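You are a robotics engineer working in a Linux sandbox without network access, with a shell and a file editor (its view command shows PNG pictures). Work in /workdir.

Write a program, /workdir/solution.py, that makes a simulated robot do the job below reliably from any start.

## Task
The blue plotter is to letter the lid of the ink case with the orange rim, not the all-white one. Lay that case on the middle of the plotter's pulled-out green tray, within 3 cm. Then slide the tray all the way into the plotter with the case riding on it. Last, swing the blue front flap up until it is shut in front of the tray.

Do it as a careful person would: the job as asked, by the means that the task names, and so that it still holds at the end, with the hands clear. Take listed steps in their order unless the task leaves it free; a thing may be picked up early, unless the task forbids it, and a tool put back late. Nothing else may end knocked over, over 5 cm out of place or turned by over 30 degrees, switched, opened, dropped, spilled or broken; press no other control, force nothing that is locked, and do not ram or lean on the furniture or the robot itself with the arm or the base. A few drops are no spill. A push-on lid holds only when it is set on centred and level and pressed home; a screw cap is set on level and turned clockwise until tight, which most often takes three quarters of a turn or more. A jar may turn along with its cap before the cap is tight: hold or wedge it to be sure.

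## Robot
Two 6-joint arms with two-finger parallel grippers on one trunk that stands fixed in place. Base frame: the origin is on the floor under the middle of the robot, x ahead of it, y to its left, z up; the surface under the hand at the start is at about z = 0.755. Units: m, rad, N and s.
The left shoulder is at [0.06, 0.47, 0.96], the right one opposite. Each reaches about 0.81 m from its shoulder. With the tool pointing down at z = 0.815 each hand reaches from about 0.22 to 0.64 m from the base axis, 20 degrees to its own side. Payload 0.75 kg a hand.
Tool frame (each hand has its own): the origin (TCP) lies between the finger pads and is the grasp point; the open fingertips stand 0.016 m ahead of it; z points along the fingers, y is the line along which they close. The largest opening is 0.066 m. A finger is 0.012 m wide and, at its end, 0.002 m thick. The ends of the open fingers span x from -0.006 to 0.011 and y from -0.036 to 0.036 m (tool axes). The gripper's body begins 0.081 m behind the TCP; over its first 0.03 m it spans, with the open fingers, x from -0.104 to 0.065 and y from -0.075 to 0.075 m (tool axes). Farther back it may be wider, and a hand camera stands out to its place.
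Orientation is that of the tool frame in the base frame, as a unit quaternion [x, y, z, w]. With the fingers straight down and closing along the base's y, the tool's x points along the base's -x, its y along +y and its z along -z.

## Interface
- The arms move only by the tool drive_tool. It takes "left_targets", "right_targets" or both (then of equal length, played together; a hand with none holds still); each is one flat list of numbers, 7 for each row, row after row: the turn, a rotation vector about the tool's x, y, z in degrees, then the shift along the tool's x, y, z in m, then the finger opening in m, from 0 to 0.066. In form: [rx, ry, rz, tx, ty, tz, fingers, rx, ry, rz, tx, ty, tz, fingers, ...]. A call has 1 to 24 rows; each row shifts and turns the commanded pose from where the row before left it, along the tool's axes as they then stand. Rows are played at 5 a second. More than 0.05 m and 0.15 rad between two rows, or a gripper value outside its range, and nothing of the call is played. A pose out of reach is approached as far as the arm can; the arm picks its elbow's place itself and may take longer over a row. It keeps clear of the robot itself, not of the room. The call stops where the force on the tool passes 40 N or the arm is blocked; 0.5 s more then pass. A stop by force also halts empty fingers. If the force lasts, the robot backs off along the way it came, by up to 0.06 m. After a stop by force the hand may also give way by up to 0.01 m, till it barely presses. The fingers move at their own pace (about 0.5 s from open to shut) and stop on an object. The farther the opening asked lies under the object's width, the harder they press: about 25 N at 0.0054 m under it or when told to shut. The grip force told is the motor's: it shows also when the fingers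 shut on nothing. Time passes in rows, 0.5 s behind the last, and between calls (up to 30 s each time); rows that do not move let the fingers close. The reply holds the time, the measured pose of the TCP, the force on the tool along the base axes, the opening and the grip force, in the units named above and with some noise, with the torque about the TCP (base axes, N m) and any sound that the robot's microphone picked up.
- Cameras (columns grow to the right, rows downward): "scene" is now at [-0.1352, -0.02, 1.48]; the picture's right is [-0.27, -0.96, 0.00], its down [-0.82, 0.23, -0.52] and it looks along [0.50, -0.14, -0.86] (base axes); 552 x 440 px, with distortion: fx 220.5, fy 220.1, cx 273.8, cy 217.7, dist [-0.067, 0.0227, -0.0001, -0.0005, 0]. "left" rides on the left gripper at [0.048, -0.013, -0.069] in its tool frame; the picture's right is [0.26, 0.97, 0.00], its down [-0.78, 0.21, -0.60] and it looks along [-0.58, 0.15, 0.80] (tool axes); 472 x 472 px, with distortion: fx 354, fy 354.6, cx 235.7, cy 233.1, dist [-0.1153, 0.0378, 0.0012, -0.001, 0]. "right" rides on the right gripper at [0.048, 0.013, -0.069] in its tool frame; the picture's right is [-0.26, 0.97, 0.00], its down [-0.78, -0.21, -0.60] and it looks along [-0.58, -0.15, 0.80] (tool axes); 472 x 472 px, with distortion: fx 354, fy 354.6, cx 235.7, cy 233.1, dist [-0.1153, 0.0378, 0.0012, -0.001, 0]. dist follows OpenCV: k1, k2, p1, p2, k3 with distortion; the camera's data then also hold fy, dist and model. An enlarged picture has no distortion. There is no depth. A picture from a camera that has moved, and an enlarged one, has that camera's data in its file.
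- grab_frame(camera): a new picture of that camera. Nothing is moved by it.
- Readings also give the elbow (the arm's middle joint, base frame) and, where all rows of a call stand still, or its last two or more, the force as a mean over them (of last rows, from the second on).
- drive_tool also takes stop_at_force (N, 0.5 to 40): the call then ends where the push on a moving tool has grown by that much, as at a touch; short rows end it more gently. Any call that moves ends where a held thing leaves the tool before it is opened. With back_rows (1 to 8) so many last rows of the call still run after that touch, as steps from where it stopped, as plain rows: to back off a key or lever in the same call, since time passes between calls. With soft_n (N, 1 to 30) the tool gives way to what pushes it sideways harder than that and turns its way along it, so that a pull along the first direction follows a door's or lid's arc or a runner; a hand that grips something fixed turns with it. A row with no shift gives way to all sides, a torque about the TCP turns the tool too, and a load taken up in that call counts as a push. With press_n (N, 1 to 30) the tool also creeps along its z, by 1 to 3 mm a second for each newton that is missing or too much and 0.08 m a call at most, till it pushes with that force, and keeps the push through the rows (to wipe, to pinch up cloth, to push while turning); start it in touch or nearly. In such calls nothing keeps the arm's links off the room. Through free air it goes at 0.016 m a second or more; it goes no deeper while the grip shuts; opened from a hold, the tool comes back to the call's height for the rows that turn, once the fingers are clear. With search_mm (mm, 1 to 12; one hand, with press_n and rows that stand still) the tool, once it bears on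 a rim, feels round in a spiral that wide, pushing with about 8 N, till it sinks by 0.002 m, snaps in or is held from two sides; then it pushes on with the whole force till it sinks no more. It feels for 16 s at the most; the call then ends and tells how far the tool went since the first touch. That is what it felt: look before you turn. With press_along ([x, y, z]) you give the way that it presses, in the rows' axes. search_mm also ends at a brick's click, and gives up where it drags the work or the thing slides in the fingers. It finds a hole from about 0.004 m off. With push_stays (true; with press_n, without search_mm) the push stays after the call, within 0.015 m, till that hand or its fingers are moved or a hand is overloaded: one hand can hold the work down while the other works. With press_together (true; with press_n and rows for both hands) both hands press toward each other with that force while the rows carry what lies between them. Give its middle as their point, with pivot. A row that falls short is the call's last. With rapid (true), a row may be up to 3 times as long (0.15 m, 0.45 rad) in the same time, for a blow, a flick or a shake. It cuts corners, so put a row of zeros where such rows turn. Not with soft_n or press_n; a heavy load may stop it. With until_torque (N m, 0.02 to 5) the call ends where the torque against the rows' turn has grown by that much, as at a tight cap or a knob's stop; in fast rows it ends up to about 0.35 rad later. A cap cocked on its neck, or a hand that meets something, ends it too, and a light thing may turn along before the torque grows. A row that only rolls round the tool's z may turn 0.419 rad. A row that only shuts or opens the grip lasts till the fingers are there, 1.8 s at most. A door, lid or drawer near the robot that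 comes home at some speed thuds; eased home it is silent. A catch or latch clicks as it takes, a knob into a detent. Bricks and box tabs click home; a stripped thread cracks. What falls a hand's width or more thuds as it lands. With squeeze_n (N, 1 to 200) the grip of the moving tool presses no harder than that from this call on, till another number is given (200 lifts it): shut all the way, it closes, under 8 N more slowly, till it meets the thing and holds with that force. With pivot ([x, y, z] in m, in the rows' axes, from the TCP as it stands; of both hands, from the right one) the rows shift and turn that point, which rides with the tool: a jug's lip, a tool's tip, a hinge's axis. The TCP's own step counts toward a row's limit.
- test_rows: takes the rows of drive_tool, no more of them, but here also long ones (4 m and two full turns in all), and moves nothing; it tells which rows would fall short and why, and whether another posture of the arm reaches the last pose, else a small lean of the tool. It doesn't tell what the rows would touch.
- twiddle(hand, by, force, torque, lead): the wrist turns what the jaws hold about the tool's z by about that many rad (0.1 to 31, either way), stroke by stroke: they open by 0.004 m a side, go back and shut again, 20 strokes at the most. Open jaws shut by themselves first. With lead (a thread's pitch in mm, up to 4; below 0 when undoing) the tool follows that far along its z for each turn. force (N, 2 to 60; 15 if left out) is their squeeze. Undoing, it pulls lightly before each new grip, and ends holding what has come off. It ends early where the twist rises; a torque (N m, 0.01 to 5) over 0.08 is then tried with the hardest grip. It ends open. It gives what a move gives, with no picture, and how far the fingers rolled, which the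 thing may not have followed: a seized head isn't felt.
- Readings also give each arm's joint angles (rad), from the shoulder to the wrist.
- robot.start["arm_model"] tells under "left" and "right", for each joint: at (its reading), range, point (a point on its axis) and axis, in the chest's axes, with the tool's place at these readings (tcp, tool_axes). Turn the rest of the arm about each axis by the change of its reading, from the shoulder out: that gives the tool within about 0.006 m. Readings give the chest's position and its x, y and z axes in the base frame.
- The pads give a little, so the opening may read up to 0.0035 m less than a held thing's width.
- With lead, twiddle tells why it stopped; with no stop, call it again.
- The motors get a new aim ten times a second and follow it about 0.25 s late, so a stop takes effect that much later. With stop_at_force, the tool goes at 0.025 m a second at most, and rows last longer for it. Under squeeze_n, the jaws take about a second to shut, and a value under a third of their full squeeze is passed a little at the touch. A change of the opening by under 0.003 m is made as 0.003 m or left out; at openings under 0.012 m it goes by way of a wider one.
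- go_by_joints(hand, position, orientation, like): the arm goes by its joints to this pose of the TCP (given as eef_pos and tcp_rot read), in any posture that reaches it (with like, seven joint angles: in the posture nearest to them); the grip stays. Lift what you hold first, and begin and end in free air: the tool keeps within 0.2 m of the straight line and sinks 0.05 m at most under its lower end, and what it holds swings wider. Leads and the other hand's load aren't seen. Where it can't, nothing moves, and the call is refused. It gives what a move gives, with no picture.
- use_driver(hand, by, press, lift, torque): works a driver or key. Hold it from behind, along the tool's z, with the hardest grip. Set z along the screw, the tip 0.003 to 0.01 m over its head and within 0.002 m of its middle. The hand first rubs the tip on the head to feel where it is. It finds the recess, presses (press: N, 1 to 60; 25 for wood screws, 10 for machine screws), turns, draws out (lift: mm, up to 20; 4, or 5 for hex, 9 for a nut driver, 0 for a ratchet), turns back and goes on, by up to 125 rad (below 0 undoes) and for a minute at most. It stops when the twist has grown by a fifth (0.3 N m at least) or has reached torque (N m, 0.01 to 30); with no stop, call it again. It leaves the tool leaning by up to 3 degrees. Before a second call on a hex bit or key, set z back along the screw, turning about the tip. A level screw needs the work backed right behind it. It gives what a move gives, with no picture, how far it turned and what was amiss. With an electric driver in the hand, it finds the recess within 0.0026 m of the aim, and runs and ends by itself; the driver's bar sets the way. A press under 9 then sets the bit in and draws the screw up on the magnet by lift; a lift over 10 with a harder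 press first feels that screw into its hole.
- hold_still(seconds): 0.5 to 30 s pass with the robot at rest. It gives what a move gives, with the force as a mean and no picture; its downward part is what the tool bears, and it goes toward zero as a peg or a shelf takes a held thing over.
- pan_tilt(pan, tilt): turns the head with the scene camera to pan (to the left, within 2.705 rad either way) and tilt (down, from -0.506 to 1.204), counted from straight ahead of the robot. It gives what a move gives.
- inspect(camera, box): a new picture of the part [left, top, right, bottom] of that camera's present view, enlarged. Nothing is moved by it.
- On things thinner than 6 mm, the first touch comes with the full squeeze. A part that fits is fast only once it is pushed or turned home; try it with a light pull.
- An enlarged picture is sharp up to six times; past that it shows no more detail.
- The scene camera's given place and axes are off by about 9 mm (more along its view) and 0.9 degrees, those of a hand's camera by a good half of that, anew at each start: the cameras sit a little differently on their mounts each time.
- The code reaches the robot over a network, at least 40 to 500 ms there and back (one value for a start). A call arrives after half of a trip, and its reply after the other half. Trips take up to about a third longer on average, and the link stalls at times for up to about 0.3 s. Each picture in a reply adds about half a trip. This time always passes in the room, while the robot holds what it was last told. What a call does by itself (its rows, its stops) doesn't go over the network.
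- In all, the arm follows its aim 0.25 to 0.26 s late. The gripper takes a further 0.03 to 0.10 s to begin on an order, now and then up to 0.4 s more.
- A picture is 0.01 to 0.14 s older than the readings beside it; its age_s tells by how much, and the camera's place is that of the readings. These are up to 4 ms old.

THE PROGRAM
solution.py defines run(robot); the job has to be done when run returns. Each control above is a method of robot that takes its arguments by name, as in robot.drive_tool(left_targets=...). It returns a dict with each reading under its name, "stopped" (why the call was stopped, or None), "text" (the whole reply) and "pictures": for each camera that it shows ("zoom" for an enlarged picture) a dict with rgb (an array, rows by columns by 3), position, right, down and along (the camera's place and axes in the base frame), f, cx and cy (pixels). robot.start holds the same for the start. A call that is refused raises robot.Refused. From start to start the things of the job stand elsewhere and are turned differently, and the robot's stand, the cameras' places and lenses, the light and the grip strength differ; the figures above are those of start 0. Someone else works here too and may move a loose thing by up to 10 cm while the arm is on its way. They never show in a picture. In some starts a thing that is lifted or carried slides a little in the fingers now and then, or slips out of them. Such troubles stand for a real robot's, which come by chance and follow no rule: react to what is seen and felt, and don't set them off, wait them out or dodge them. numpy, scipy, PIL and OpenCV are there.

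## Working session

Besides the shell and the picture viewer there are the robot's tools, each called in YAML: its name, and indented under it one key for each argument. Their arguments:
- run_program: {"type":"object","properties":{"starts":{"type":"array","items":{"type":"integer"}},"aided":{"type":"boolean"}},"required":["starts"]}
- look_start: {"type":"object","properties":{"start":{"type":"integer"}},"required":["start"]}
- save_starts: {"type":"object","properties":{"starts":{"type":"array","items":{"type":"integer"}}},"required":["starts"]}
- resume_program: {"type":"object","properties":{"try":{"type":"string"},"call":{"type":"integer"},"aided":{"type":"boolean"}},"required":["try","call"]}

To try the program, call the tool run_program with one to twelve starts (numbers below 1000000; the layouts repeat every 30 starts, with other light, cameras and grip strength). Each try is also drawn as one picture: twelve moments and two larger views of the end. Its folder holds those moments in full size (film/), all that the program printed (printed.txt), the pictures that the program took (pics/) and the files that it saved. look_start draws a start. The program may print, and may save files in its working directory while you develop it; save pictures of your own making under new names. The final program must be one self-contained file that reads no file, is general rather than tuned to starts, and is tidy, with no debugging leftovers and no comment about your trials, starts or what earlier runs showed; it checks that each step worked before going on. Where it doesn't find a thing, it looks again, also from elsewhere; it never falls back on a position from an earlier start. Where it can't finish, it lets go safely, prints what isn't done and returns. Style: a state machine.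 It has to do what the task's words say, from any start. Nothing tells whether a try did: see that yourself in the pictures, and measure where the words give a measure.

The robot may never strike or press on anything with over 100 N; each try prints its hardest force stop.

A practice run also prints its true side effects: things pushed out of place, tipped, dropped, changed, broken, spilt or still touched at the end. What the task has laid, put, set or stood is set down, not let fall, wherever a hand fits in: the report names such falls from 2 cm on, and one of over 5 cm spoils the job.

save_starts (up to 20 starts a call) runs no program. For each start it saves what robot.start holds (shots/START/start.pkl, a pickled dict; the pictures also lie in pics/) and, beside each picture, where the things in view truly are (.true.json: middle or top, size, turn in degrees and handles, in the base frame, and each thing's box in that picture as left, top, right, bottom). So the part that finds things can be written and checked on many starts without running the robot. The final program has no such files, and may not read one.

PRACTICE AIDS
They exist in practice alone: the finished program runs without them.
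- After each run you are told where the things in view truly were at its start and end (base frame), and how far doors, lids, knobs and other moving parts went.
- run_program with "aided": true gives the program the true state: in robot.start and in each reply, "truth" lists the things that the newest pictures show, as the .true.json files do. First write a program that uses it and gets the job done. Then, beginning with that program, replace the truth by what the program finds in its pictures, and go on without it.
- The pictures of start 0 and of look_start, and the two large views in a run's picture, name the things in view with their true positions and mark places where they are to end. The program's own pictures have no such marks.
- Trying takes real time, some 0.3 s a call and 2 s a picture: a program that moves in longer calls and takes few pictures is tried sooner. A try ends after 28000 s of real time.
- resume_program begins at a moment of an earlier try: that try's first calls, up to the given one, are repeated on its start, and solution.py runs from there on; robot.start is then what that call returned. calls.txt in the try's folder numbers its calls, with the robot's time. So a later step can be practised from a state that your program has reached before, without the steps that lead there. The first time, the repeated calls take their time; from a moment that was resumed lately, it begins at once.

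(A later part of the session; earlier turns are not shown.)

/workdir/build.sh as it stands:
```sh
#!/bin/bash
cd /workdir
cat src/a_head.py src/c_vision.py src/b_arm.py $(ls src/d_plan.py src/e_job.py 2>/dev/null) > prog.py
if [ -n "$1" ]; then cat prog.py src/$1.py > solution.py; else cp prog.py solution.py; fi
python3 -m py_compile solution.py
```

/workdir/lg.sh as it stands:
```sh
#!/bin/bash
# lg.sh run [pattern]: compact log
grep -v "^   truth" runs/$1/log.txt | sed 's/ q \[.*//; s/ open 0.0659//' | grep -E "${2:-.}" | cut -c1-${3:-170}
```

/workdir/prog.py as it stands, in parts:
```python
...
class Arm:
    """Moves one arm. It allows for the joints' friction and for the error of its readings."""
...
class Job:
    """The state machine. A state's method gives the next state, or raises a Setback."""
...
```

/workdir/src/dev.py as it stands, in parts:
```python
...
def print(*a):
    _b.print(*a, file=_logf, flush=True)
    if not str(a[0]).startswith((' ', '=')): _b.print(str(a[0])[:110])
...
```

run_program:
  starts: [69,70,72,74,75,76,77,78,79,80,81,82]

```text
start 69: the program ran to its end; ended at 182 s after 118 calls; force stops 0; side effects: none; picture: runs/017_start69/film.png
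truly, at the start (base frame, m): shut ink case middle [0.589, 0.197, 0.764], turned -44.0 degrees; pen plotter mat top [0.562, -0.117, 0.787], turned -135.0 degrees; pen plotter bed middle [0.56, -0.115, 0.784], slid to 0.135 (shut 0.0, open 0.135); pen plotter flap middle [0.564, -0.119, 0.774], turned to 90.0 degrees (shut 0.0, open 90.0); pen plotter power button middle [0.46, -0.328, 0.895], slid to -0.0 (shut 0.0, open 0.003); pen plotter start button middle [0.495, -0.293, 0.895], slid to -0.0 (shut 0.0, open 0.003); pen plotter middle [0.658, -0.212, 0.839], turned -135.0 degrees; shut ink case middle [0.299, -0.115, 0.764], turned 135.0 degrees; pen plotter plug middle [0.839, -0.274, 0.838], turned -135.0 degrees
truly, at the end (base frame, m): shut ink case middle [0.657, -0.209, 0.796], turned -15.0 degrees; pen plotter mat top [0.658, -0.212, 0.787], turned -135.0 degrees; pen plotter bed middle [0.656, -0.21, 0.784], slid to 0.0 (shut 0.0, open 0.135); pen plotter flap middle [0.598, -0.153, 0.816], turned to -0.0 degrees (shut 0.0, open 90.0); pen plotter power button middle [0.46, -0.328, 0.895], slid to -0.0 (shut 0.0, open 0.003); pen plotter start button middle [0.495, -0.293, 0.895], slid to -0.0 (shut 0.0, open 0.003); pen plotter carriage middle [0.552, -0.318, 0.839], slid to 0.15 (shut -0.17, open 0.17); shut ink case middle [0.299, -0.115, 0.764], turned 135.0 degrees
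truly, parts that move: pen plotter bed slides from 0 (shut) to 135 (open) mm: 135 at the start, -0 to 135 on the way, 0 at the end; pen plotter flap turns from 0 (shut) to 90 (open) degrees: 90 at the start, -0 to 90 on the way, -0 at the end; pen plotter power button slides from 0 (shut) to 3 (open) mm: -0 at the start, -0 to -0 on the way, -0 at the end; pen plotter start button slides from 0 (shut) to 3 (open) mm: -0 at the start, -0 to -0 on the way, -0 at the end; credenza top right drawer slides from 0 (shut) to 315 (open) mm: 0 at the start, 0 to 0 on the way, 0 at the end; pen plotter carriage slides from -170 (shut) to 170 (open) mm: 150 at the start, 150 to 150 on the way, 150 at the end; pen plotter pen holder slides from -40 (shut) to 40 (open) mm: 0 at the start, -0.1 to 0 on the way, -0.1 at the end; credenza top left drawer slides from 0 (shut) to 315 (open) mm: 0 at the start, 0 to 0 on the way, 0 at the end
APPROACH: the case is not where it was
Done.

start 70: the program ran to its end; ended at 126 s after 103 calls; force stops 0; side effects: none; picture: runs/017_start70/film.png
truly, at the start (base frame, m): shut ink case middle [0.619, -0.354, 0.764], turned 44.0 degrees; pen plotter mat top [0.633, -0.612, 0.787], turned -135.0 degrees; pen plotter bed middle [0.631, -0.61, 0.784], slid to 0.135 (shut 0.0, open 0.135); pen plotter flap middle [0.635, -0.614, 0.774], turned to 90.0 degrees (shut 0.0, open 90.0); shut ink case middle [0.375, -0.699, 0.764], turned 135.0 degrees; pen plotter start button middle [0.566, -0.788, 0.895], slid to -0.0 (shut 0.0, open 0.003)
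truly, at the end (base frame, m): shut ink case middle [0.727, -0.699, 0.796], turned -12.0 degrees; pen plotter mat top [0.728, -0.707, 0.787], turned -135.0 degrees; pen plotter bed middle [0.726, -0.705, 0.784], slid to 0.0 (shut 0.0, open 0.135); pen plotter flap middle [0.669, -0.648, 0.816], turned to -0.0 degrees (shut 0.0, open 90.0); shut ink case middle [0.375, -0.699, 0.764], turned 135.0 degrees
truly, parts that move: pen plotter bed slides from 0 (shut) to 135 (open) mm: 135 at the start, -0 to 135 on the way, 0 at the end; pen plotter flap turns from 0 (shut) to 90 (open) degrees: 90 at the start, -0 to 90 on the way, -0 at the end; pen plotter start button slides from 0 (shut) to 3 (open) mm: -0 at the start, -0 to -0 on the way, -0 at the end; pen plotter power button slides from 0 (shut) to 3 (open) mm: -0 at the start, -0 to -0 on the way, -0 at the end; pen plotter carriage slides from -170 (shut) to 170 (open) mm: 150 at the start, 150 to 150 on the way, 150 at the end; pen plotter pen holder slides from -40 (shut) to 40 (open) mm: 0 at the start, 0 to 0 on the way, 0 at the end; pen plotter pen slides from 0 (shut) to 6 (open) mm: -0 at the start, -0 to -0 on the way, -0 at the end; credenza top right drawer slides from 0 (shut) to 315 (open) mm: 0 at the start, 0 to 0 on the way, 0 at the end
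GRASP: the case is not where it was
Done.

start 72: the program ran to its end; ended at 124 s after 86 calls; force stops 0; side effects: none; picture: runs/017_start72/film.png
truly, at the start (base frame, m): shut ink case middle [0.425, 0.169, 0.764], turned 2.0 degrees; pen plotter mat top [0.53, -0.035, 0.787], turned -90.0 degrees; pen plotter bed middle [0.527, -0.035, 0.784], slid to 0.135 (shut 0.0, open 0.135); pen plotter flap middle [0.533, -0.035, 0.774], turned to 90.0 degrees (shut 0.0, open 90.0); shut ink case middle [0.45, -0.22, 0.764], turned 180.0 degrees; pen plotter start button middle [0.607, -0.207, 0.895], slid to -0.0 (shut 0.0, open 0.003); pen plotter power button middle [0.607, -0.257, 0.895], slid to -0.0 (shut 0.0, open 0.003); pen plotter middle [0.665, -0.035, 0.839], turned -90.0 degrees
truly, at the end (base frame, m): shut ink case middle [0.662, -0.034, 0.796], turned -30.0 degrees; pen plotter bed middle [0.662, -0.035, 0.784], slid to 0.0 (shut 0.0, open 0.135); pen plotter flap middle [0.581, -0.035, 0.816], turned to -0.0 degrees (shut 0.0, open 90.0); shut ink case middle [0.45, -0.22, 0.764], turned 180.0 degrees
truly, parts that move: pen plotter bed slides from 0 (shut) to 135 (open) mm: 135 at the start, -0 to 135 on the way, 0 at the end; pen plotter flap turns from 0 (shut) to 90 (open) degrees: 90 at the start, -0 to 90 on the way, -0 at the end; pen plotter start button slides from 0 (shut) to 3 (open) mm: -0 at the start, -0 to -0 on the way, -0 at the end; pen plotter power button slides from 0 (shut) to 3 (open) mm: -0 at the start, -0 to -0 on the way, -0 at the end; credenza top right drawer slides from 0 (shut) to 315 (open) mm: 0 at the start, 0 to 0 on the way, 0 at the end; pen plotter pen holder slides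 from -40 (shut) to 40 (open) mm: 0 at the start, 0 to 0 on the way, -0 at the end; pen plotter pen slides from 0 (shut) to 6 (open) mm: -0 at the start, -0 to -0 on the way, -0 at the end; credenza top left drawer slides from 0 (shut) to 315 (open) mm: 0 at the start, 0 to 0 on the way, 0 at the end
Done.

start 74: the program ran to its end; ended at 118 s after 81 calls; force stops 0; side effects: none; picture: runs/017_start74/film.png
truly, at the start (base frame, m): shut ink case middle [0.392, 0.23, 0.764], turned 180.0 degrees; pen plotter mat top [0.48, 0.015, 0.787], turned -90.0 degrees; pen plotter bed middle [0.477, 0.015, 0.784], slid to 0.135 (shut 0.0, open 0.135); pen plotter flap middle [0.483, 0.015, 0.774], turned to 90.0 degrees (shut 0.0, open 90.0); pen plotter start button middle [0.557, -0.157, 0.895], slid to -0.0 (shut 0.0, open 0.003); shut ink case middle [0.392, -0.17, 0.764], turned 180.0 degrees; pen plotter power button middle [0.557, -0.207, 0.895], slid to -0.0 (shut 0.0, open 0.003); pen plotter middle [0.615, 0.015, 0.839], turned -90.0 degrees; credenza top right drawer middle [0.453, 0.016, 0.621], slid to 0.0 (shut 0.0, open 0.315)
truly, at the end (base frame, m): shut ink case middle [0.612, 0.017, 0.796], turned 149.0 degrees; pen plotter bed middle [0.612, 0.015, 0.784], slid to 0.0 (shut 0.0, open 0.135); pen plotter flap middle [0.531, 0.015, 0.816], turned to -0.0 degrees (shut 0.0, open 90.0); shut ink case middle [0.392, -0.17, 0.764], turned 180.0 degrees; pen plotter power button middle [0.557, -0.207, 0.895], slid to -0.0 (shut 0.0, open 0.003)
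truly, parts that move: pen plotter bed slides from 0 (shut) to 135 (open) mm: 135 at the start, -0 to 135 on the way, 0 at the end; pen plotter flap turns from 0 (shut) to 90 (open) degrees: 90 at the start, -0 to 90 on the way, -0 at the end; pen plotter start button slides from 0 (shut) to 3 (open) mm: -0 at the start, -0 to -0 on the way, -0 at the end; pen plotter power button slides from 0 (shut) to 3 (open) mm: -0 at the start, -0 to -0 on the way, -0 at the end; credenza top right drawer slides from 0 (shut) to 315 (open) mm: 0 at the start, 0 to 0 on the way, 0 at the end; pen plotter carriage slides from -170 (shut) to 170 (open) mm: 150 at the start, 150 to 150 on the way, 150 at the end; pen plotter pen holder slides from -40 (shut) to 40 (open) mm: 0 at the start, 0 to 0 on the way, 0 at the end; pen plotter pen slides from 0 (shut) to 6 (open) mm: -0 at the start, -0 to -0 on the way, -0 at the end
Done.

start 75: the program ran to its end; ended at 132 s after 100 calls; force stops 0; side effects: none; picture: runs/017_start75/film.png
truly, at the start (base frame, m): shut ink case middle [0.305, 0.193, 0.764], turned 2.0 degrees; pen plotter mat top [0.43, -0.035, 0.787], turned -90.0 degrees; pen plotter bed middle [0.427, -0.035, 0.784], slid to 0.135 (shut 0.0, open 0.135); pen plotter flap middle [0.433, -0.035, 0.774], turned to 90.0 degrees (shut 0.0, open 90.0); pen plotter start button middle [0.507, -0.207, 0.895], slid to -0.0 (shut 0.0, open 0.003); pen plotter power button middle [0.507, -0.257, 0.895], slid to -0.0 (shut 0.0, open 0.003); shut ink case middle [0.239, -0.22, 0.764], turned 180.0 degrees; pen plotter middle [0.565, -0.035, 0.839], turned -90.0 degrees; jar lid middle [0.655, 0.305, 0.934], turned 180.0 degrees; jar lid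 middle [0.585, 0.41, 0.919], turned 180.0 degrees; wired paper posy middle [0.655, 0.305, 0.874], turned -60.0 degrees; wired paper posy middle [0.585, 0.41, 0.861], turned -60.0 degrees; wired paper posy middle [0.655, 0.305, 0.841], turned -100.0 degrees; flower jar middle [0.655, 0.305, 0.837], turned 180.0 degrees; wired paper posy middle [0.585, 0.41, 0.832], turned -100.0 degrees; flower jar middle [0.585, 0.41, 0.83], turned 180.0 degrees
truly, at the end (base frame, m): shut ink case middle [0.561, -0.032, 0.796], turned 151.0 degrees; pen plotter mat top [0.565, -0.035, 0.787], turned -90.0 degrees; pen plotter bed middle [0.562, -0.035, 0.784], slid to 0.0 (shut 0.0, open 0.135); pen plotter flap middle [0.481, -0.035, 0.816], turned to -0.0 degrees (shut 0.0, open 90.0); shut ink case middle [0.239, -0.22, 0.764], turned 180.0 degrees; pen plotter power button middle [0.507, -0.257, 0.895], slid to -0.0 (shut 0.0, open 0.003); pen plotter start button middle [0.507, -0.207, 0.895], slid to -0.0 (shut 0.0, open 0.003); jar lid middle [0.585, 0.41, 0.919], turned 180.0 degrees
truly, parts that move: pen plotter bed slides from 0 (shut) to 135 (open) mm: 135 at the start, -0 to 135 on the way, 0 at the end; pen plotter flap turns from 0 (shut) to 90 (open) degrees: 90 at the start, -0 to 90 on the way, -0 at the end; pen plotter start button slides from 0 (shut) to 3 (open) mm: -0 at the start, -0 to -0 on the way, -0 at the end; pen plotter power button slides from 0 (shut) to 3 (open) mm: -0 at the start, -0 to -0 on the way, -0 at the end; pen plotter pen holder slides from -40 (shut) to 40 (open) mm: 0 at the start, 0 to 0 on the way, -0 at the end; pen plotter pen slides from 0 (shut) to 6 (open) mm: -0 at the start, -0 to -0 on the way, -0 at the end; pen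 plotter carriage slides from -170 (shut) to 170 (open) mm: 150 at the start, 150 to 150 on the way, 150 at the end
APPROACH: the case is not where it was
Done.

start 76: the program ran to its end; ended at 131 s after 88 calls; force stops 1, the hardest at 40 N; side effects: none; picture: runs/017_start76/film.png
truly, at the start (base frame, m): shut ink case middle [0.45, -0.65, 0.764], turned 89.0 degrees; pen plotter bed middle [0.265, -0.727, 0.784], slid to 0.135 (shut 0.0, open 0.135); pen plotter flap middle [0.265, -0.733, 0.774], turned to 90.0 degrees (shut 0.0, open 90.0); credenza top right drawer middle [0.266, -0.703, 0.621], slid to 0.0 (shut 0.0, open 0.315); pen plotter middle [0.265, -0.865, 0.839], turned -180.0 degrees
truly, at the end (base frame, m): shut ink case middle [0.273, -0.86, 0.796], turned 77.0 degrees; pen plotter bed middle [0.265, -0.862, 0.784], slid to 0.0 (shut 0.0, open 0.135); pen plotter flap middle [0.265, -0.781, 0.816], turned to -0.0 degrees (shut 0.0, open 90.0); pen plotter start button middle [0.093, -0.808, 0.895], slid to -0.0 (shut 0.0, open 0.003); pen plotter power button middle [0.043, -0.808, 0.895], slid to -0.0 (shut 0.0, open 0.003)
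truly, parts that move: pen plotter bed slides from 0 (shut) to 135 (open) mm: 135 at the start, 0 to 135 on the way, 0 at the end; pen plotter flap turns from 0 (shut) to 90 (open) degrees: 90 at the start, -0 to 90 on the way, -0 at the end; credenza top right drawer slides from 0 (shut) to 315 (open) mm: 0 at the start, 0 to 0 on the way, 0 at the end; pen plotter start button slides from 0 (shut) to 3 (open) mm: -0 at the start, -0 to -0 on the way, -0 at the end; pen plotter power button slides from 0 (shut) to 3 (open) mm: -0 at the start, -0 to -0 on the way, -0 at the end; credenza top left drawer slides from 0 (shut) to 315 (open) mm: 0 at the start, 0 to 0 on the way, 0 at the end; credenza middle right drawer slides from 0 (shut) to 315 (open) mm: 0 at the start, 0 to 0 on the way, 0 at the end; credenza middle left drawer slides from 0 (shut) to 315 (open) mm: 0 at the start, 0 to 0 on the way, 0 at the end
Done.

start 77: the program ran to its end; ended at 112 s after 81 calls; force stops 0; side effects: none; picture: runs/017_start77/film.png
truly, at the start (base frame, m): shut ink case middle [0.356, 0.61, 0.764], turned 136.0 degrees; pen plotter mat top [0.612, 0.562, 0.787], turned -45.0 degrees; pen plotter bed middle [0.61, 0.56, 0.784], slid to 0.135 (shut 0.0, open 0.135); pen plotter flap middle [0.614, 0.564, 0.774], turned to 90.0 degrees (shut 0.0, open 90.0); shut ink case middle [0.599, 0.288, 0.764], turned -135.0 degrees; pen plotter middle [0.707, 0.658, 0.839], turned -45.0 degrees
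truly, at the end (base frame, m): pen plotter mat top [0.707, 0.658, 0.787], turned -45.0 degrees; pen plotter bed middle [0.705, 0.656, 0.784], slid to 0.0 (shut 0.0, open 0.135); pen plotter flap middle [0.648, 0.598, 0.816], turned to -0.0 degrees (shut 0.0, open 90.0)
truly, parts that move: pen plotter bed slides from 0 (shut) to 135 (open) mm: 135 at the start, -0 to 135 on the way, 0 at the end; pen plotter flap turns from 0 (shut) to 90 (open) degrees: 90 at the start, -0 to 90 on the way, -0 at the end; pen plotter start button slides from 0 (shut) to 3 (open) mm: -0 at the start, -0 to -0 on the way, -0 at the end; pen plotter pen holder slides from -40 (shut) to 40 (open) mm: 0 at the start, 0 to 0 on the way, -0 at the end; pen plotter pen slides from 0 (shut) to 6 (open) mm: -0 at the start, -0 to -0 on the way, -0 at the end; credenza top right drawer slides from 0 (shut) to 315 (open) mm: 0 at the start, 0 to 0 on the way, 0 at the end; credenza top left drawer slides from 0 (shut) to 315 (open) mm: 0 at the start, 0 to 0 on the way, 0 at the end; credenza middle right drawer slides from 0 (shut) to 315 (open) mm: 0 at the start, 0 to 0 on the way, 0 at the end
Done.

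start 78: the program ran to its end; ended at 116 s after 84 calls; force stops 0; side effects: none; picture: runs/017_start78/film.png
truly, at the start (base frame, m): shut ink case middle [0.272, 0.085, 0.764], turned 91.0 degrees; pen plotter mat top [0.48, -0.085, 0.787], turned -90.0 degrees; pen plotter bed middle [0.477, -0.085, 0.784], slid to 0.135 (shut 0.0, open 0.135); pen plotter flap middle [0.483, -0.085, 0.774], turned to 90.0 degrees (shut 0.0, open 90.0); pen plotter start button middle [0.557, -0.257, 0.895], slid to -0.0 (shut 0.0, open 0.003); pen plotter power button middle [0.557, -0.307, 0.895], slid to -0.0 (shut 0.0, open 0.003); shut ink case middle [0.36, -0.311, 0.764], turned 180.0 degrees; pen plotter middle [0.615, -0.085, 0.839], turned -90.0 degrees; credenza top right drawer middle [0.453, -0.084, 0.621], slid to 0.0 (shut 0.0, open 0.315)
truly, at the end (base frame, m): shut ink case middle [0.606, -0.084, 0.796], turned 32.0 degrees; pen plotter mat top [0.615, -0.085, 0.787], turned -90.0 degrees; pen plotter bed middle [0.612, -0.085, 0.784], slid to 0.0 (shut 0.0, open 0.135); pen plotter flap middle [0.531, -0.085, 0.816], turned to -0.0 degrees (shut 0.0, open 90.0); shut ink case middle [0.36, -0.311, 0.764], turned 180.0 degrees
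truly, parts that move: pen plotter bed slides from 0 (shut) to 135 (open) mm: 135 at the start, -0 to 135 on the way, 0 at the end; pen plotter flap turns from 0 (shut) to 90 (open) degrees: 90 at the start, -0 to 90 on the way, -0 at the end; pen plotter start button slides from 0 (shut) to 3 (open) mm: -0 at the start, -0 to -0 on the way, -0 at the end; pen plotter power button slides from 0 (shut) to 3 (open) mm: -0 at the start, -0 to -0 on the way, -0 at the end; credenza top right drawer slides from 0 (shut) to 315 (open) mm: 0 at the start, 0 to 0 on the way, 0 at the end; credenza top left drawer slides from 0 (shut) to 315 (open) mm: 0 at the start, 0 to 0 on the way, 0 at the end; pen plotter carriage slides from -170 (shut) to 170 (open) mm: 150 at the start, 150 to 150 on the way, 150 at the end; pen plotter pen holder slides from -40 (shut) to 40 (open) mm: 0 at the start, 0 to 0 on the way, 0 at the end
Done.

start 79: the program ran to its end; ended at 134 s after 86 calls; force stops 0; side effects: none; picture: runs/017_start79/film.png
truly, at the start (base frame, m): shut ink case middle [0.68, -0.325, 0.764], turned 90.0 degrees; pen plotter mat top [0.465, -0.53, 0.787], turned -180.0 degrees; pen plotter bed middle [0.465, -0.527, 0.784], slid to 0.135 (shut 0.0, open 0.135); pen plotter flap middle [0.465, -0.533, 0.774], turned to 90.0 degrees (shut 0.0, open 90.0); pen plotter start button middle [0.293, -0.607, 0.895], slid to -0.0 (shut 0.0, open 0.003); pen plotter power button middle [0.243, -0.607, 0.895], slid to -0.0 (shut 0.0, open 0.003); shut ink case middle [0.28, -0.325, 0.764], turned 90.0 degrees; pen plotter middle [0.465, -0.665, 0.839], turned -180.0 degrees; credenza top right drawer middle [0.466, -0.503, 0.621], slid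 to 0.0 (shut 0.0, open 0.315)
truly, at the end (base frame, m): shut ink case middle [0.464, -0.663, 0.796], turned -120.0 degrees; pen plotter bed middle [0.465, -0.662, 0.784], slid to 0.0 (shut 0.0, open 0.135); pen plotter flap middle [0.465, -0.581, 0.816], turned to -0.0 degrees (shut 0.0, open 90.0); pen plotter power button middle [0.243, -0.607, 0.895], slid to -0.0 (shut 0.0, open 0.003); pen plotter start button middle [0.293, -0.607, 0.895], slid to -0.0 (shut 0.0, open 0.003); shut ink case middle [0.28, -0.325, 0.764], turned 90.0 degrees; pen plotter middle [0.465, -0.665, 0.839], turned -180.0 degrees
truly, parts that move: pen plotter bed slides from 0 (shut) to 135 (open) mm: 135 at the start, -0 to 135 on the way, 0 at the end; pen plotter flap turns from 0 (shut) to 90 (open) degrees: 90 at the start, -0 to 90 on the way, -0 at the end; pen plotter start button slides from 0 (shut) to 3 (open) mm: -0 at the start, -0 to -0 on the way, -0 at the end; pen plotter power button slides from 0 (shut) to 3 (open) mm: -0 at the start, -0 to -0 on the way, -0 at the end; credenza top right drawer slides from 0 (shut) to 315 (open) mm: 0 at the start, 0 to 0 on the way, 0 at the end; credenza top left drawer slides from 0 (shut) to 315 (open) mm: 0 at the start, 0 to 0 on the way, 0 at the end; credenza middle right drawer slides from 0 (shut) to 315 (open) mm: 0 at the start, 0 to 0 on the way, 0 at the end; credenza middle left drawer slides from 0 (shut) to 315 (open) mm: 0 at the start, 0 to 0 on the way, 0 at the end
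Done.

start 80: the program ran to its end; ended at 182 s after 115 calls; force stops 0; side effects: none; picture: runs/017_start80/film.png
truly, at the start (base frame, m): shut ink case middle [0.598, 0.088, 0.764], turned 135.0 degrees; pen plotter mat top [0.562, -0.117, 0.787], turned -135.0 degrees; pen plotter bed middle [0.56, -0.115, 0.784], slid to 0.135 (shut 0.0, open 0.135); pen plotter flap middle [0.564, -0.119, 0.774], turned to 90.0 degrees (shut 0.0, open 90.0); pen plotter power button middle [0.46, -0.328, 0.895], slid to -0.0 (shut 0.0, open 0.003); pen plotter start button middle [0.495, -0.293, 0.895], slid to -0.0 (shut 0.0, open 0.003); shut ink case middle [0.315, -0.194, 0.764], turned 135.0 degrees; pen plotter middle [0.658, -0.212, 0.839], turned -135.0 degrees
truly, at the end (base frame, m): shut ink case middle [0.607, -0.249, 0.796], turned 164.0 degrees; pen plotter mat top [0.658, -0.212, 0.787], turned -135.0 degrees; pen plotter bed middle [0.656, -0.21, 0.784], slid to 0.0 (shut 0.0, open 0.135); pen plotter flap middle [0.598, -0.153, 0.816], turned to -0.0 degrees (shut 0.0, open 90.0); pen plotter power button middle [0.46, -0.328, 0.895], slid to -0.0 (shut 0.0, open 0.003); pen plotter start button middle [0.495, -0.293, 0.895], slid to -0.0 (shut 0.0, open 0.003); shut ink case middle [0.315, -0.194, 0.764], turned 135.0 degrees; pen plotter carriage middle [0.552, -0.318, 0.839], slid to 0.15 (shut -0.17, open 0.17)
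truly, parts that move: pen plotter bed slides from 0 (shut) to 135 (open) mm: 135 at the start, -0 to 135 on the way, 0 at the end; pen plotter flap turns from 0 (shut) to 90 (open) degrees: 90 at the start, -0 to 90 on the way, -0 at the end; pen plotter power button slides from 0 (shut) to 3 (open) mm: -0 at the start, -0 to -0 on the way, -0 at the end; pen plotter start button slides from 0 (shut) to 3 (open) mm: -0 at the start, -0 to -0 on the way, -0 at the end; credenza top right drawer slides from 0 (shut) to 315 (open) mm: 0 at the start, 0 to 0 on the way, 0 at the end; pen plotter carriage slides from -170 (shut) to 170 (open) mm: 150 at the start, 150 to 150 on the way, 150 at the end; credenza top left drawer slides from 0 (shut) to 315 (open) mm: 0 at the start, 0 to 0 on the way, 0 at the end; credenza middle right drawer slides from 0 (shut) to 315 (open) mm: 0 at the start, 0 to 0 on the way, 0 at the end
Done.

start 81: the program ran to its end; ended at 124 s after 86 calls; force stops 0; side effects: none; picture: runs/017_start81/film.png
truly, at the start (base frame, m): shut ink case middle [0.338, 0.23, 0.764], turned 180.0 degrees; pen plotter mat top [0.43, 0.015, 0.787], turned -90.0 degrees; pen plotter bed middle [0.427, 0.015, 0.784], slid to 0.135 (shut 0.0, open 0.135); pen plotter flap middle [0.433, 0.015, 0.774], turned to 90.0 degrees (shut 0.0, open 90.0); pen plotter start button middle [0.507, -0.157, 0.895], slid to -0.0 (shut 0.0, open 0.003); pen plotter middle [0.565, 0.015, 0.839], turned -90.0 degrees; pen plotter power button middle [0.507, -0.207, 0.895], slid to -0.0 (shut 0.0, open 0.003); jar lid middle [0.655, 0.355, 0.934], turned 180.0 degrees; shut ink case middle [0.338, -0.17, 0.764], turned 180.0 degrees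; wired paper posy middle [0.655, 0.355, 0.874], turned -60.0 degrees; jar lid middle [0.585, 0.46, 0.919], turned 180.0 degrees; wired paper posy middle [0.655, 0.355, 0.841], turned -100.0 degrees; flower jar middle [0.655, 0.355, 0.837], turned 180.0 degrees; wired paper posy middle [0.585, 0.46, 0.861], turned -60.0 degrees; wired paper posy middle [0.655, 0.355, 0.808], turned -140.0 degrees; wired paper posy middle [0.585, 0.46, 0.832], turned -100.0 degrees
truly, at the end (base frame, m): shut ink case middle [0.561, 0.012, 0.796], turned 180.0 degrees; pen plotter bed middle [0.562, 0.015, 0.784], slid to 0.0 (shut 0.0, open 0.135); pen plotter flap middle [0.481, 0.015, 0.816], turned to -0.0 degrees (shut 0.0, open 90.0); pen plotter power button middle [0.507, -0.207, 0.895], slid to -0.0 (shut 0.0, open 0.003); shut ink case middle [0.338, -0.17, 0.764], turned 180.0 degrees; pen plotter start button middle [0.507, -0.157, 0.895], slid to -0.0 (shut 0.0, open 0.003); jar lid middle [0.585, 0.46, 0.919], turned 180.0 degrees
truly, parts that move: pen plotter bed slides from 0 (shut) to 135 (open) mm: 135 at the start, -0 to 135 on the way, 0 at the end; pen plotter flap turns from 0 (shut) to 90 (open) degrees: 90 at the start, -0 to 90 on the way, -0 at the end; pen plotter start button slides from 0 (shut) to 3 (open) mm: -0 at the start, -0 to -0 on the way, -0 at the end; pen plotter power button slides from 0 (shut) to 3 (open) mm: -0 at the start, -0 to -0 on the way, -0 at the end; pen plotter carriage slides from -170 (shut) to 170 (open) mm: 150 at the start, 150 to 150 on the way, 150 at the end; pen plotter pen holder slides from -40 (shut) to 40 (open) mm: -0 at the start, -0 to -0 on the way, 0 at the end; pen plotter pen slides from 0 (shut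) to 6 (open) mm: -0 at the start, -0 to -0 on the way, -0 at the end
Done.

start 82: the program ran to its end; ended at 136 s after 94 calls; force stops 0; side effects: none; picture: runs/017_start82/film.png
truly, at the start (base frame, m): shut ink case middle [0.263, 0.167, 0.764], turned -89.0 degrees; pen plotter mat top [0.43, -0.035, 0.787], turned -90.0 degrees; pen plotter bed middle [0.427, -0.035, 0.784], slid to 0.135 (shut 0.0, open 0.135); pen plotter flap middle [0.433, -0.035, 0.774], turned to 90.0 degrees (shut 0.0, open 90.0); pen plotter start button middle [0.507, -0.207, 0.895], slid to -0.0 (shut 0.0, open 0.003); pen plotter power button middle [0.507, -0.257, 0.895], slid to -0.0 (shut 0.0, open 0.003); shut ink case middle [0.342, -0.22, 0.764], turned 180.0 degrees; pen plotter middle [0.565, -0.035, 0.839], turned -90.0 degrees; jar lid middle [0.655, 0.305, 0.934], turned 180.0 degrees; jar lid middle [0.585, 0.41, 0.919], turned 180.0 degrees; wired paper posy middle [0.655, 0.305, 0.874], turned -60.0 degrees; wired paper posy middle [0.655, 0.305, 0.841], turned -100.0 degrees; wired paper posy middle [0.585, 0.41, 0.861], turned -60.0 degrees; flower jar middle [0.655, 0.305, 0.837], turned 180.0 degrees; wired paper posy middle [0.585, 0.41, 0.832], turned -100.0 degrees; wired paper posy middle [0.655, 0.305, 0.808], turned -140.0 degrees
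truly, at the end (base frame, m): shut ink case middle [0.561, -0.021, 0.796], turned 150.0 degrees; pen plotter bed middle [0.562, -0.035, 0.784], slid to 0.0001 (shut 0.0, open 0.135); pen plotter flap middle [0.481, -0.035, 0.816], turned to -0.0 degrees (shut 0.0, open 90.0); pen plotter power button middle [0.507, -0.257, 0.895], slid to -0.0 (shut 0.0, open 0.003); shut ink case middle [0.342, -0.22, 0.764], turned 180.0 degrees; pen plotter start button middle [0.507, -0.207, 0.895], slid to -0.0 (shut 0.0, open 0.003); jar lid middle [0.585, 0.41, 0.919], turned 180.0 degrees; wired paper posy middle [0.585, 0.41, 0.861], turned -60.0 degrees
truly, parts that move: pen plotter bed slides from 0 (shut) to 135 (open) mm: 135 at the start, -0 to 135 on the way, 0.1 at the end; pen plotter flap turns from 0 (shut) to 90 (open) degrees: 90 at the start, -0 to 90 on the way, -0 at the end; pen plotter start button slides from 0 (shut) to 3 (open) mm: -0 at the start, -0 to -0 on the way, -0 at the end; pen plotter power button slides from 0 (shut) to 3 (open) mm: -0 at the start, -0 to -0 on the way, -0 at the end; pen plotter pen holder slides from -40 (shut) to 40 (open) mm: 0 at the start, 0 to 0 on the way, 0 at the end; pen plotter pen slides from 0 (shut) to 6 (open) mm: -0 at the start, -0 to -0 on the way, -0 at the end; pen plotter carriage slides from -170 (shut) to 170 (open) mm: 150 at the start, 150 to 150 on the way, 150 at the end
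Done.
```

```bash
cd /workdir && sed -n '/== set_down/,$p' runs/017_start80/log.txt | tac | sed '/== set_down/q' | tac | sed '/== lift_flap/q' | sed 's/ q \[.*//' | cut -c1-200; ls runs/017_start80/pics | grep png | tr '\n' ' '; ./lg.sh 017_start76 "STOP|==" 150 | grep -B1 STOP
```

```text
== set_down  (call 53, t 85.4)
  #54 t87.3 r follow n1 free tool (-0.0065 -0.0028 0.8207) err [-0.1  0.4  0. ] F [2.9 3.5 5. ] open 0.0508
  #55 t88.6 r follow n2 cont tool (-0.0059 -0.0041 0.8094) err [ 0.5 -1.  -1.3] F [-9.1 -6.9  3.2] open 0.0508
  #56 t89.7 r follow n1 cont tool (-0.0059 -0.0046 0.8058) err [ 0.4 -1.5 -1.9] F [-13.5 -11.1   4. ] open 0.0508
  #57 t90.9 r follow n1 cont tool (-0.0059 -0.0043 0.8058) err [ 0.5 -1.1  1.1] F [-19.3 -16.2   4.1] open 0.0508
  #58 t92.0 r follow n1 cont tool (-0.0054 -0.0024 0.8060) err [1.  0.8 4.3] F [3.7 2.4 9.7] open 0.0508
  pressed 0.0043357091367439635 tip [-0.0002  0.0008  0.7922] F [3.7 2.4 9.7] clicked False
  #60 t96.5 r follow n7 cont tool (-0.0475 -0.0281 0.8771) err [ 1.4 -0.2 -2. ] F [18.4 18.2 -2.8] open 0.0659
== check_case  (call 60, t 96.5)
== survey  (call 60, t 96.5)
  #61 t98.4 r follow n5 free tool (-0.1258 -0.0379 0.9600) err [0.9 0.5 0.4] F [-0.3 -0.3 -6.7] open 0.0659
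  fit_tray -> ok [0.1s]
  #62 correct by [-0.2 -0.8  0.1] mm [-0.8 -0.3  0.1] deg -> place_err [ 5.7 -5.8 -2.7] turn_err [-0.5  0.2  1.6] mount [ 0.9 -3.8  0.3] n5
  find_orange_case -> (0.0027 0.0011 0.8034) h30.0 s0.3 [0.1s]
== push_tray  (call 62, t 98.4)
== sight_white_case  (call 62, t 98.4)
  #63 t102.1 r follow n8 free tool (-0.2163 -0.2017 0.9684) err [ 0.6 -0.9  3.9] F [ 9.9 15.   1.2] open 0.0659
  find_white_case -> (-0.1165 -0.2281 0.7692) h0.1 s0.2 [0.2s]
  #65 t106.0 r follow n9 free tool (-0.1330 -0.0059 0.8369) err [-0.4 -1.7 -1.8] F [-10.6 -23.3   3.9] open 0.0000
== feel_table  (call 65, t 106.0)
  #66 t107.7 r follow n4 free tool (-0.1129 -0.0023 0.7970) err [ 1.2 -1.2  0.9] F [-13.3 -21.7   5.1] open 0.0000
  #67 t109.4 r follow n3 cont tool (-0.1124 -0.0009 0.7814) err [1.8 0.3 0.3] F [-10.7 -16.8   4.9] open 0.0000
  #68 t110.5 r follow n1 cont tool (-0.1129 0.0001 0.7807) err [1.2 1.2 2.6] F [1.1 2.5 4.1] open 0.0000
  #69 t111.7 r follow n1 cont tool (-0.1132 -0.0008 0.7766) err [0.9 0.4 1.5] F [1.6 2.9 4.6] open 0.0000
  #70 t112.8 r follow n1 cont tool (-0.1132 -0.0005 0.7736) err [0.9 0.7 1.5] F [-13.5 -22.6   5.2] open 0.0000
  #71 t114.0 r follow n1 cont tool (-0.1132 -0.0003 0.7736) err [0.9 0.8 4.5] F [0.3 0.1 8. ] open 0.0000
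  #72 t115.1 r follow n1 cont tool (-0.1133 -0.0003 0.7735) err [0.9 0.9 7.4] F [-11.6 -16.2  11.2] open 0.0000
  pressed 0.007379726151476848 tip [-0.1028  0.0036  0.7635] F [-11.6 -16.2  11.2] clicked False
  #72 correct by [ 0.   0.  -1.4] mm [ 0. -0. -0.] deg -> place_err [ 5.7 -5.8 -4. ] turn_err [-0.5  0.2  1.6] mount [ 0.9 -3.8  0.3] n5
  #73 t116.6 r follow n3 free tool (-0.1216 -0.0046 0.7986) err [ 0.9 -0.4 -5.2] F [14.8 24.3 -9.6] open 0.0000
  #74 t117.8 r follow n1 free tool (-0.1081 -0.0048 0.8021) err [-0.5 -0.6 -1.7] F [14.3 25.2 -8.6] open 0.0000
  #75 t123.5 r follow n24 cont tool (0.0303 -0.0037 0.8043) err [-5.1  0.5  0.5] F [13.  16.2 -8.4] open 0.0000
  #76 t124.7 r follow n1 cont tool (0.0335 -0.0039 0.8043) err [-4.9  0.3  0.5] F [16.3 19.6 -7.4] open 0.0000
  #77 t125.8 r follow n1 cont tool (0.0360 -0.0020 0.8067) err [-5.5  2.2  2.9] F [ 1.8  3.6 -7.2] open 0.0000
  #78 t126.9 r follow n1 cont tool (0.0401 -0.0027 0.8059) err [-4.4  1.5  2.1] F [14.2 16.9 -6.4] open 0.0000
  #79 t128.1 r follow n1 cont tool (0.0415 -0.0043 0.8011) err [-5.9 -0.1 -2.7] F [-10.3  -4.8   4.4] open 0.0000
  #80 t129.2 r follow n1 cont tool (0.0418 -0.0020 0.8028) err [-8.7  2.2 -1. ] F [13.9 19.5 -9.5] open 0.0000
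  #81 t130.3 r follow n1 cont tool (0.0419 -0.0007 0.8060) err [-11.5   3.5   2.2] F [-4.4  2.4 -6.5] open 0.0000
  #82 t131.4 r follow n1 cont tool (0.0418 -0.0007 0.8051) err [-14.7   3.5   1.3] F [-14.1  -5.3   5. ] open 0.0000
  pressed 0.014662670337790541 tip [0.0532 0.0037 0.7962] F [-14.1  -5.3   5. ] clicked False
  #83 t134.2 r follow n9 cont tool (-0.0832 -0.0037 0.8375) err [-1.7  0.5 -1.3] F [-12.8 -20.3   3.6] open 0.0000
  #83 correct by [5.8 0.  0. ] mm [0. 0. 0.] deg -> place_err [11.5 -5.8 -4. ] turn_err [-0.5  0.2  1.6] mount [ 0.9 -3.8  0.3] n5
== lift_flap  (call 83, t 134.2)
000_left.png 000_right.png 000_scene.png 005_scene.png 006_zoom.png 007_zoom.png 008_zoom.png 009_left.png 013_left.png 016_left.png 019_left.png 024_left.png 026_left.png 030_left.png 034_left.png 043_left.png 047_right.png 050_right.png 052_right.png 055_right.png 057_right.png 062_right.png 066_right.png 077_right.png 080_right.png 130_right.png == feel_table  (call 61, t 90.5)
   STOP stopped in row 1 (right hand): the force on the tool passed its limit at 40 N (the readings are from after the stop); the commanded pose is no
```

View /workdir/runs/017_start80/film.png

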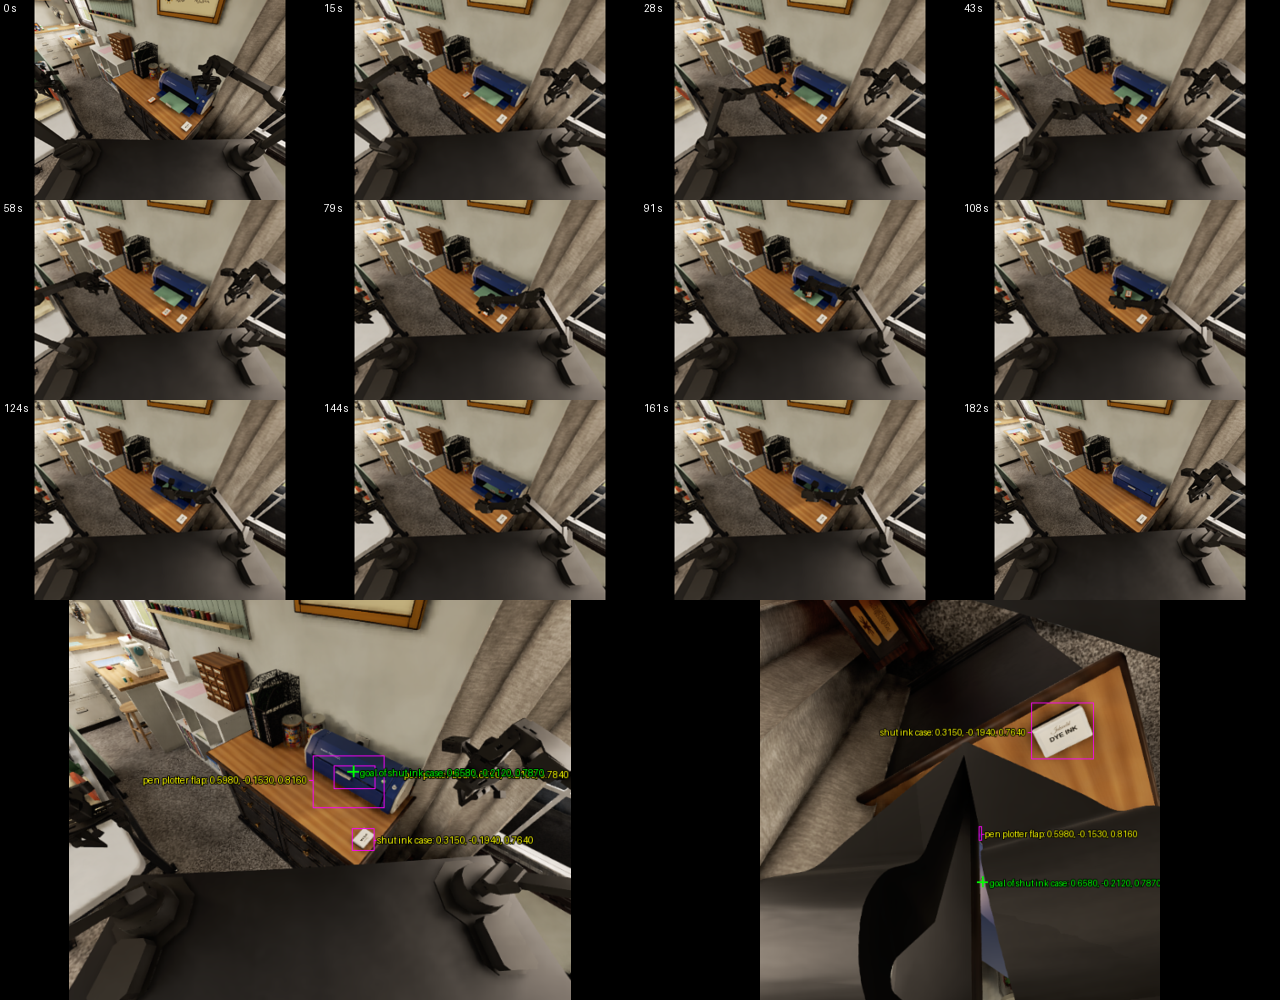

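```bash
cd /workdir && ls runs/017_start80/film | tr '\n' ' '; python3 - <<'EOF'
import cv2,glob,numpy as np
fs=sorted(glob.glob('runs/017_start80/film/*'))
print([ (f.split('/')[-1],cv2.imread(f).shape) for f in fs[:2]])
out=[]
for f in fs[6:10]:
    im=cv2.imread(f); h,w=im.shape[:2]
    out.append(cv2.resize(im[int(h*.3):int(h*.62),int(w*.42):int(w*.74)],(400,320),interpolation=cv2.INTER_CUBIC))
for f in ('077_right','080_right'):
    out.append(cv2.resize(cv2.imread('runs/017_start80/pics/%s.png'%f),(400,320)))
cv2.imwrite('v/a.png',np.vstack([np.hstack(out[:3]),np.hstack(out[3:])]))
EOF
```

```text
00_0s.png 01_15s.png 02_28s.png 03_43s.png 04_58s.png 05_79s.png 06_91s.png 07_108s.png 08_124s.png 09_144s.png 10_161s.png 11_182s.png [('00_0s.png', (400, 640, 3)), ('01_15s.png', (400, 640, 3))]
```

View /workdir/v/a.png

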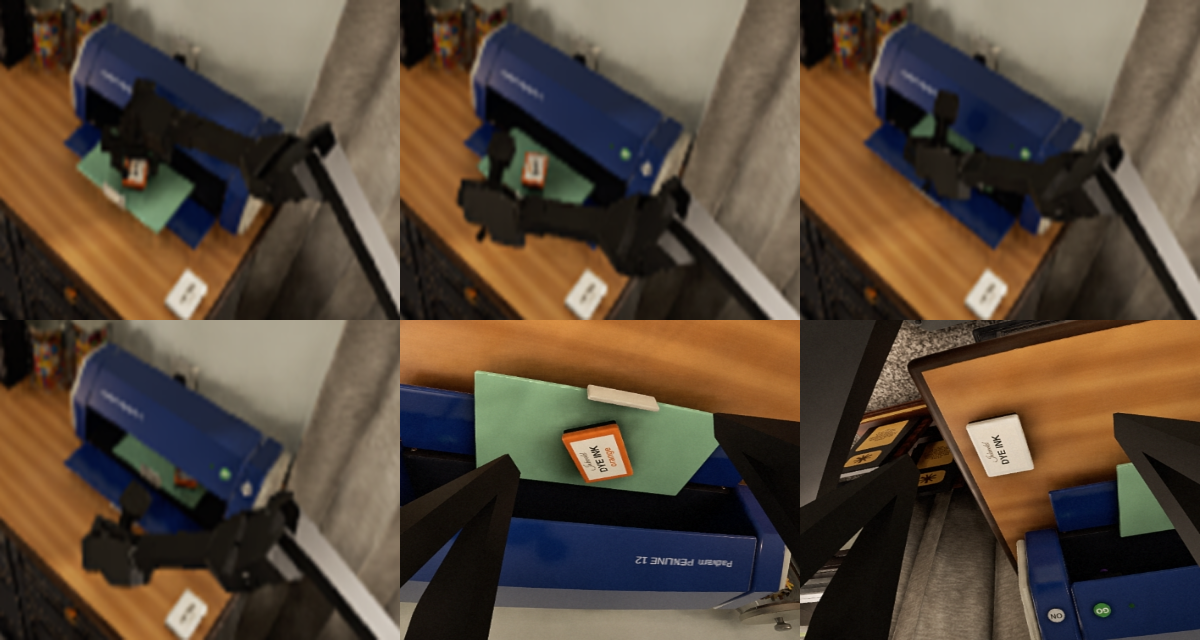

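```bash
cd /workdir && cat src/dev.py > src/trace.py && cat >> src/trace.py <<'EOF'

_TR = [False]
_pt = Job.push_tray
def _pt2(self):
    _TR[0] = True
    return _pt(self)
Job.push_tray = _pt2
_f0 = Arm.follow
def _f2(self, path, free=True, **o):
    if not _TR[0]: return _f0(self, path, free, **o)
    st = None
    for part in np.array_split(np.asarray(path), 4 if len(path) > 20 else 1):
        st = _f0(self, part, free, **o)
        if len(path) > 2: self.robot.grab_frame(camera=self.hand)
        if st: break
    return st
Arm.follow = _f2
EOF
./build.sh trace
```

```text
(no output)
```

run_program:
  starts: [80]
  aided: true

```text
start 80: the program ran to its end; ended at 190 s after 130 calls; force stops 0; side effects: none; picture: runs/018_start80/film.png
truly, at the start (base frame, m): shut ink case middle [0.598, 0.088, 0.764], turned 135.0 degrees; pen plotter mat top [0.562, -0.117, 0.787], turned -135.0 degrees; pen plotter bed middle [0.56, -0.115, 0.784], slid to 0.135 (shut 0.0, open 0.135); pen plotter flap middle [0.564, -0.119, 0.774], turned to 90.0 degrees (shut 0.0, open 90.0); pen plotter power button middle [0.46, -0.328, 0.895], slid to -0.0 (shut 0.0, open 0.003); pen plotter start button middle [0.495, -0.293, 0.895], slid to -0.0 (shut 0.0, open 0.003); shut ink case middle [0.315, -0.194, 0.764], turned 135.0 degrees; pen plotter middle [0.658, -0.212, 0.839], turned -135.0 degrees
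truly, at the end (base frame, m): shut ink case middle [0.591, -0.253, 0.796], turned 149.0 degrees; pen plotter mat top [0.658, -0.212, 0.787], turned -135.0 degrees; pen plotter bed middle [0.656, -0.21, 0.784], slid to 0.0 (shut 0.0, open 0.135); pen plotter flap middle [0.598, -0.153, 0.816], turned to -0.0 degrees (shut 0.0, open 90.0); pen plotter power button middle [0.46, -0.328, 0.895], slid to -0.0 (shut 0.0, open 0.003); pen plotter start button middle [0.495, -0.293, 0.895], slid to -0.0 (shut 0.0, open 0.003); shut ink case middle [0.315, -0.194, 0.764], turned 135.0 degrees; pen plotter carriage middle [0.552, -0.318, 0.839], slid to 0.15 (shut -0.17, open 0.17)
truly, parts that move: pen plotter bed slides from 0 (shut) to 135 (open) mm: 135 at the start, -0 to 135 on the way, 0 at the end; pen plotter flap turns from 0 (shut) to 90 (open) degrees: 90 at the start, -0 to 90 on the way, -0 at the end; pen plotter power button slides from 0 (shut) to 3 (open) mm: -0 at the start, -0 to -0 on the way, -0 at the end; pen plotter start button slides from 0 (shut) to 3 (open) mm: -0 at the start, -0 to -0 on the way, -0 at the end; credenza top right drawer slides from 0 (shut) to 315 (open) mm: 0 at the start, 0 to 0 on the way, 0 at the end; pen plotter carriage slides from -170 (shut) to 170 (open) mm: 150 at the start, 150 to 150 on the way, 150 at the end; credenza top left drawer slides from 0 (shut) to 315 (open) mm: 0 at the start, 0 to 0 on the way, 0 at the end; credenza middle right drawer slides from 0 (shut) to 315 (open) mm: 0 at the start, 0 to 0 on the way, 0 at the end
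Done.
```

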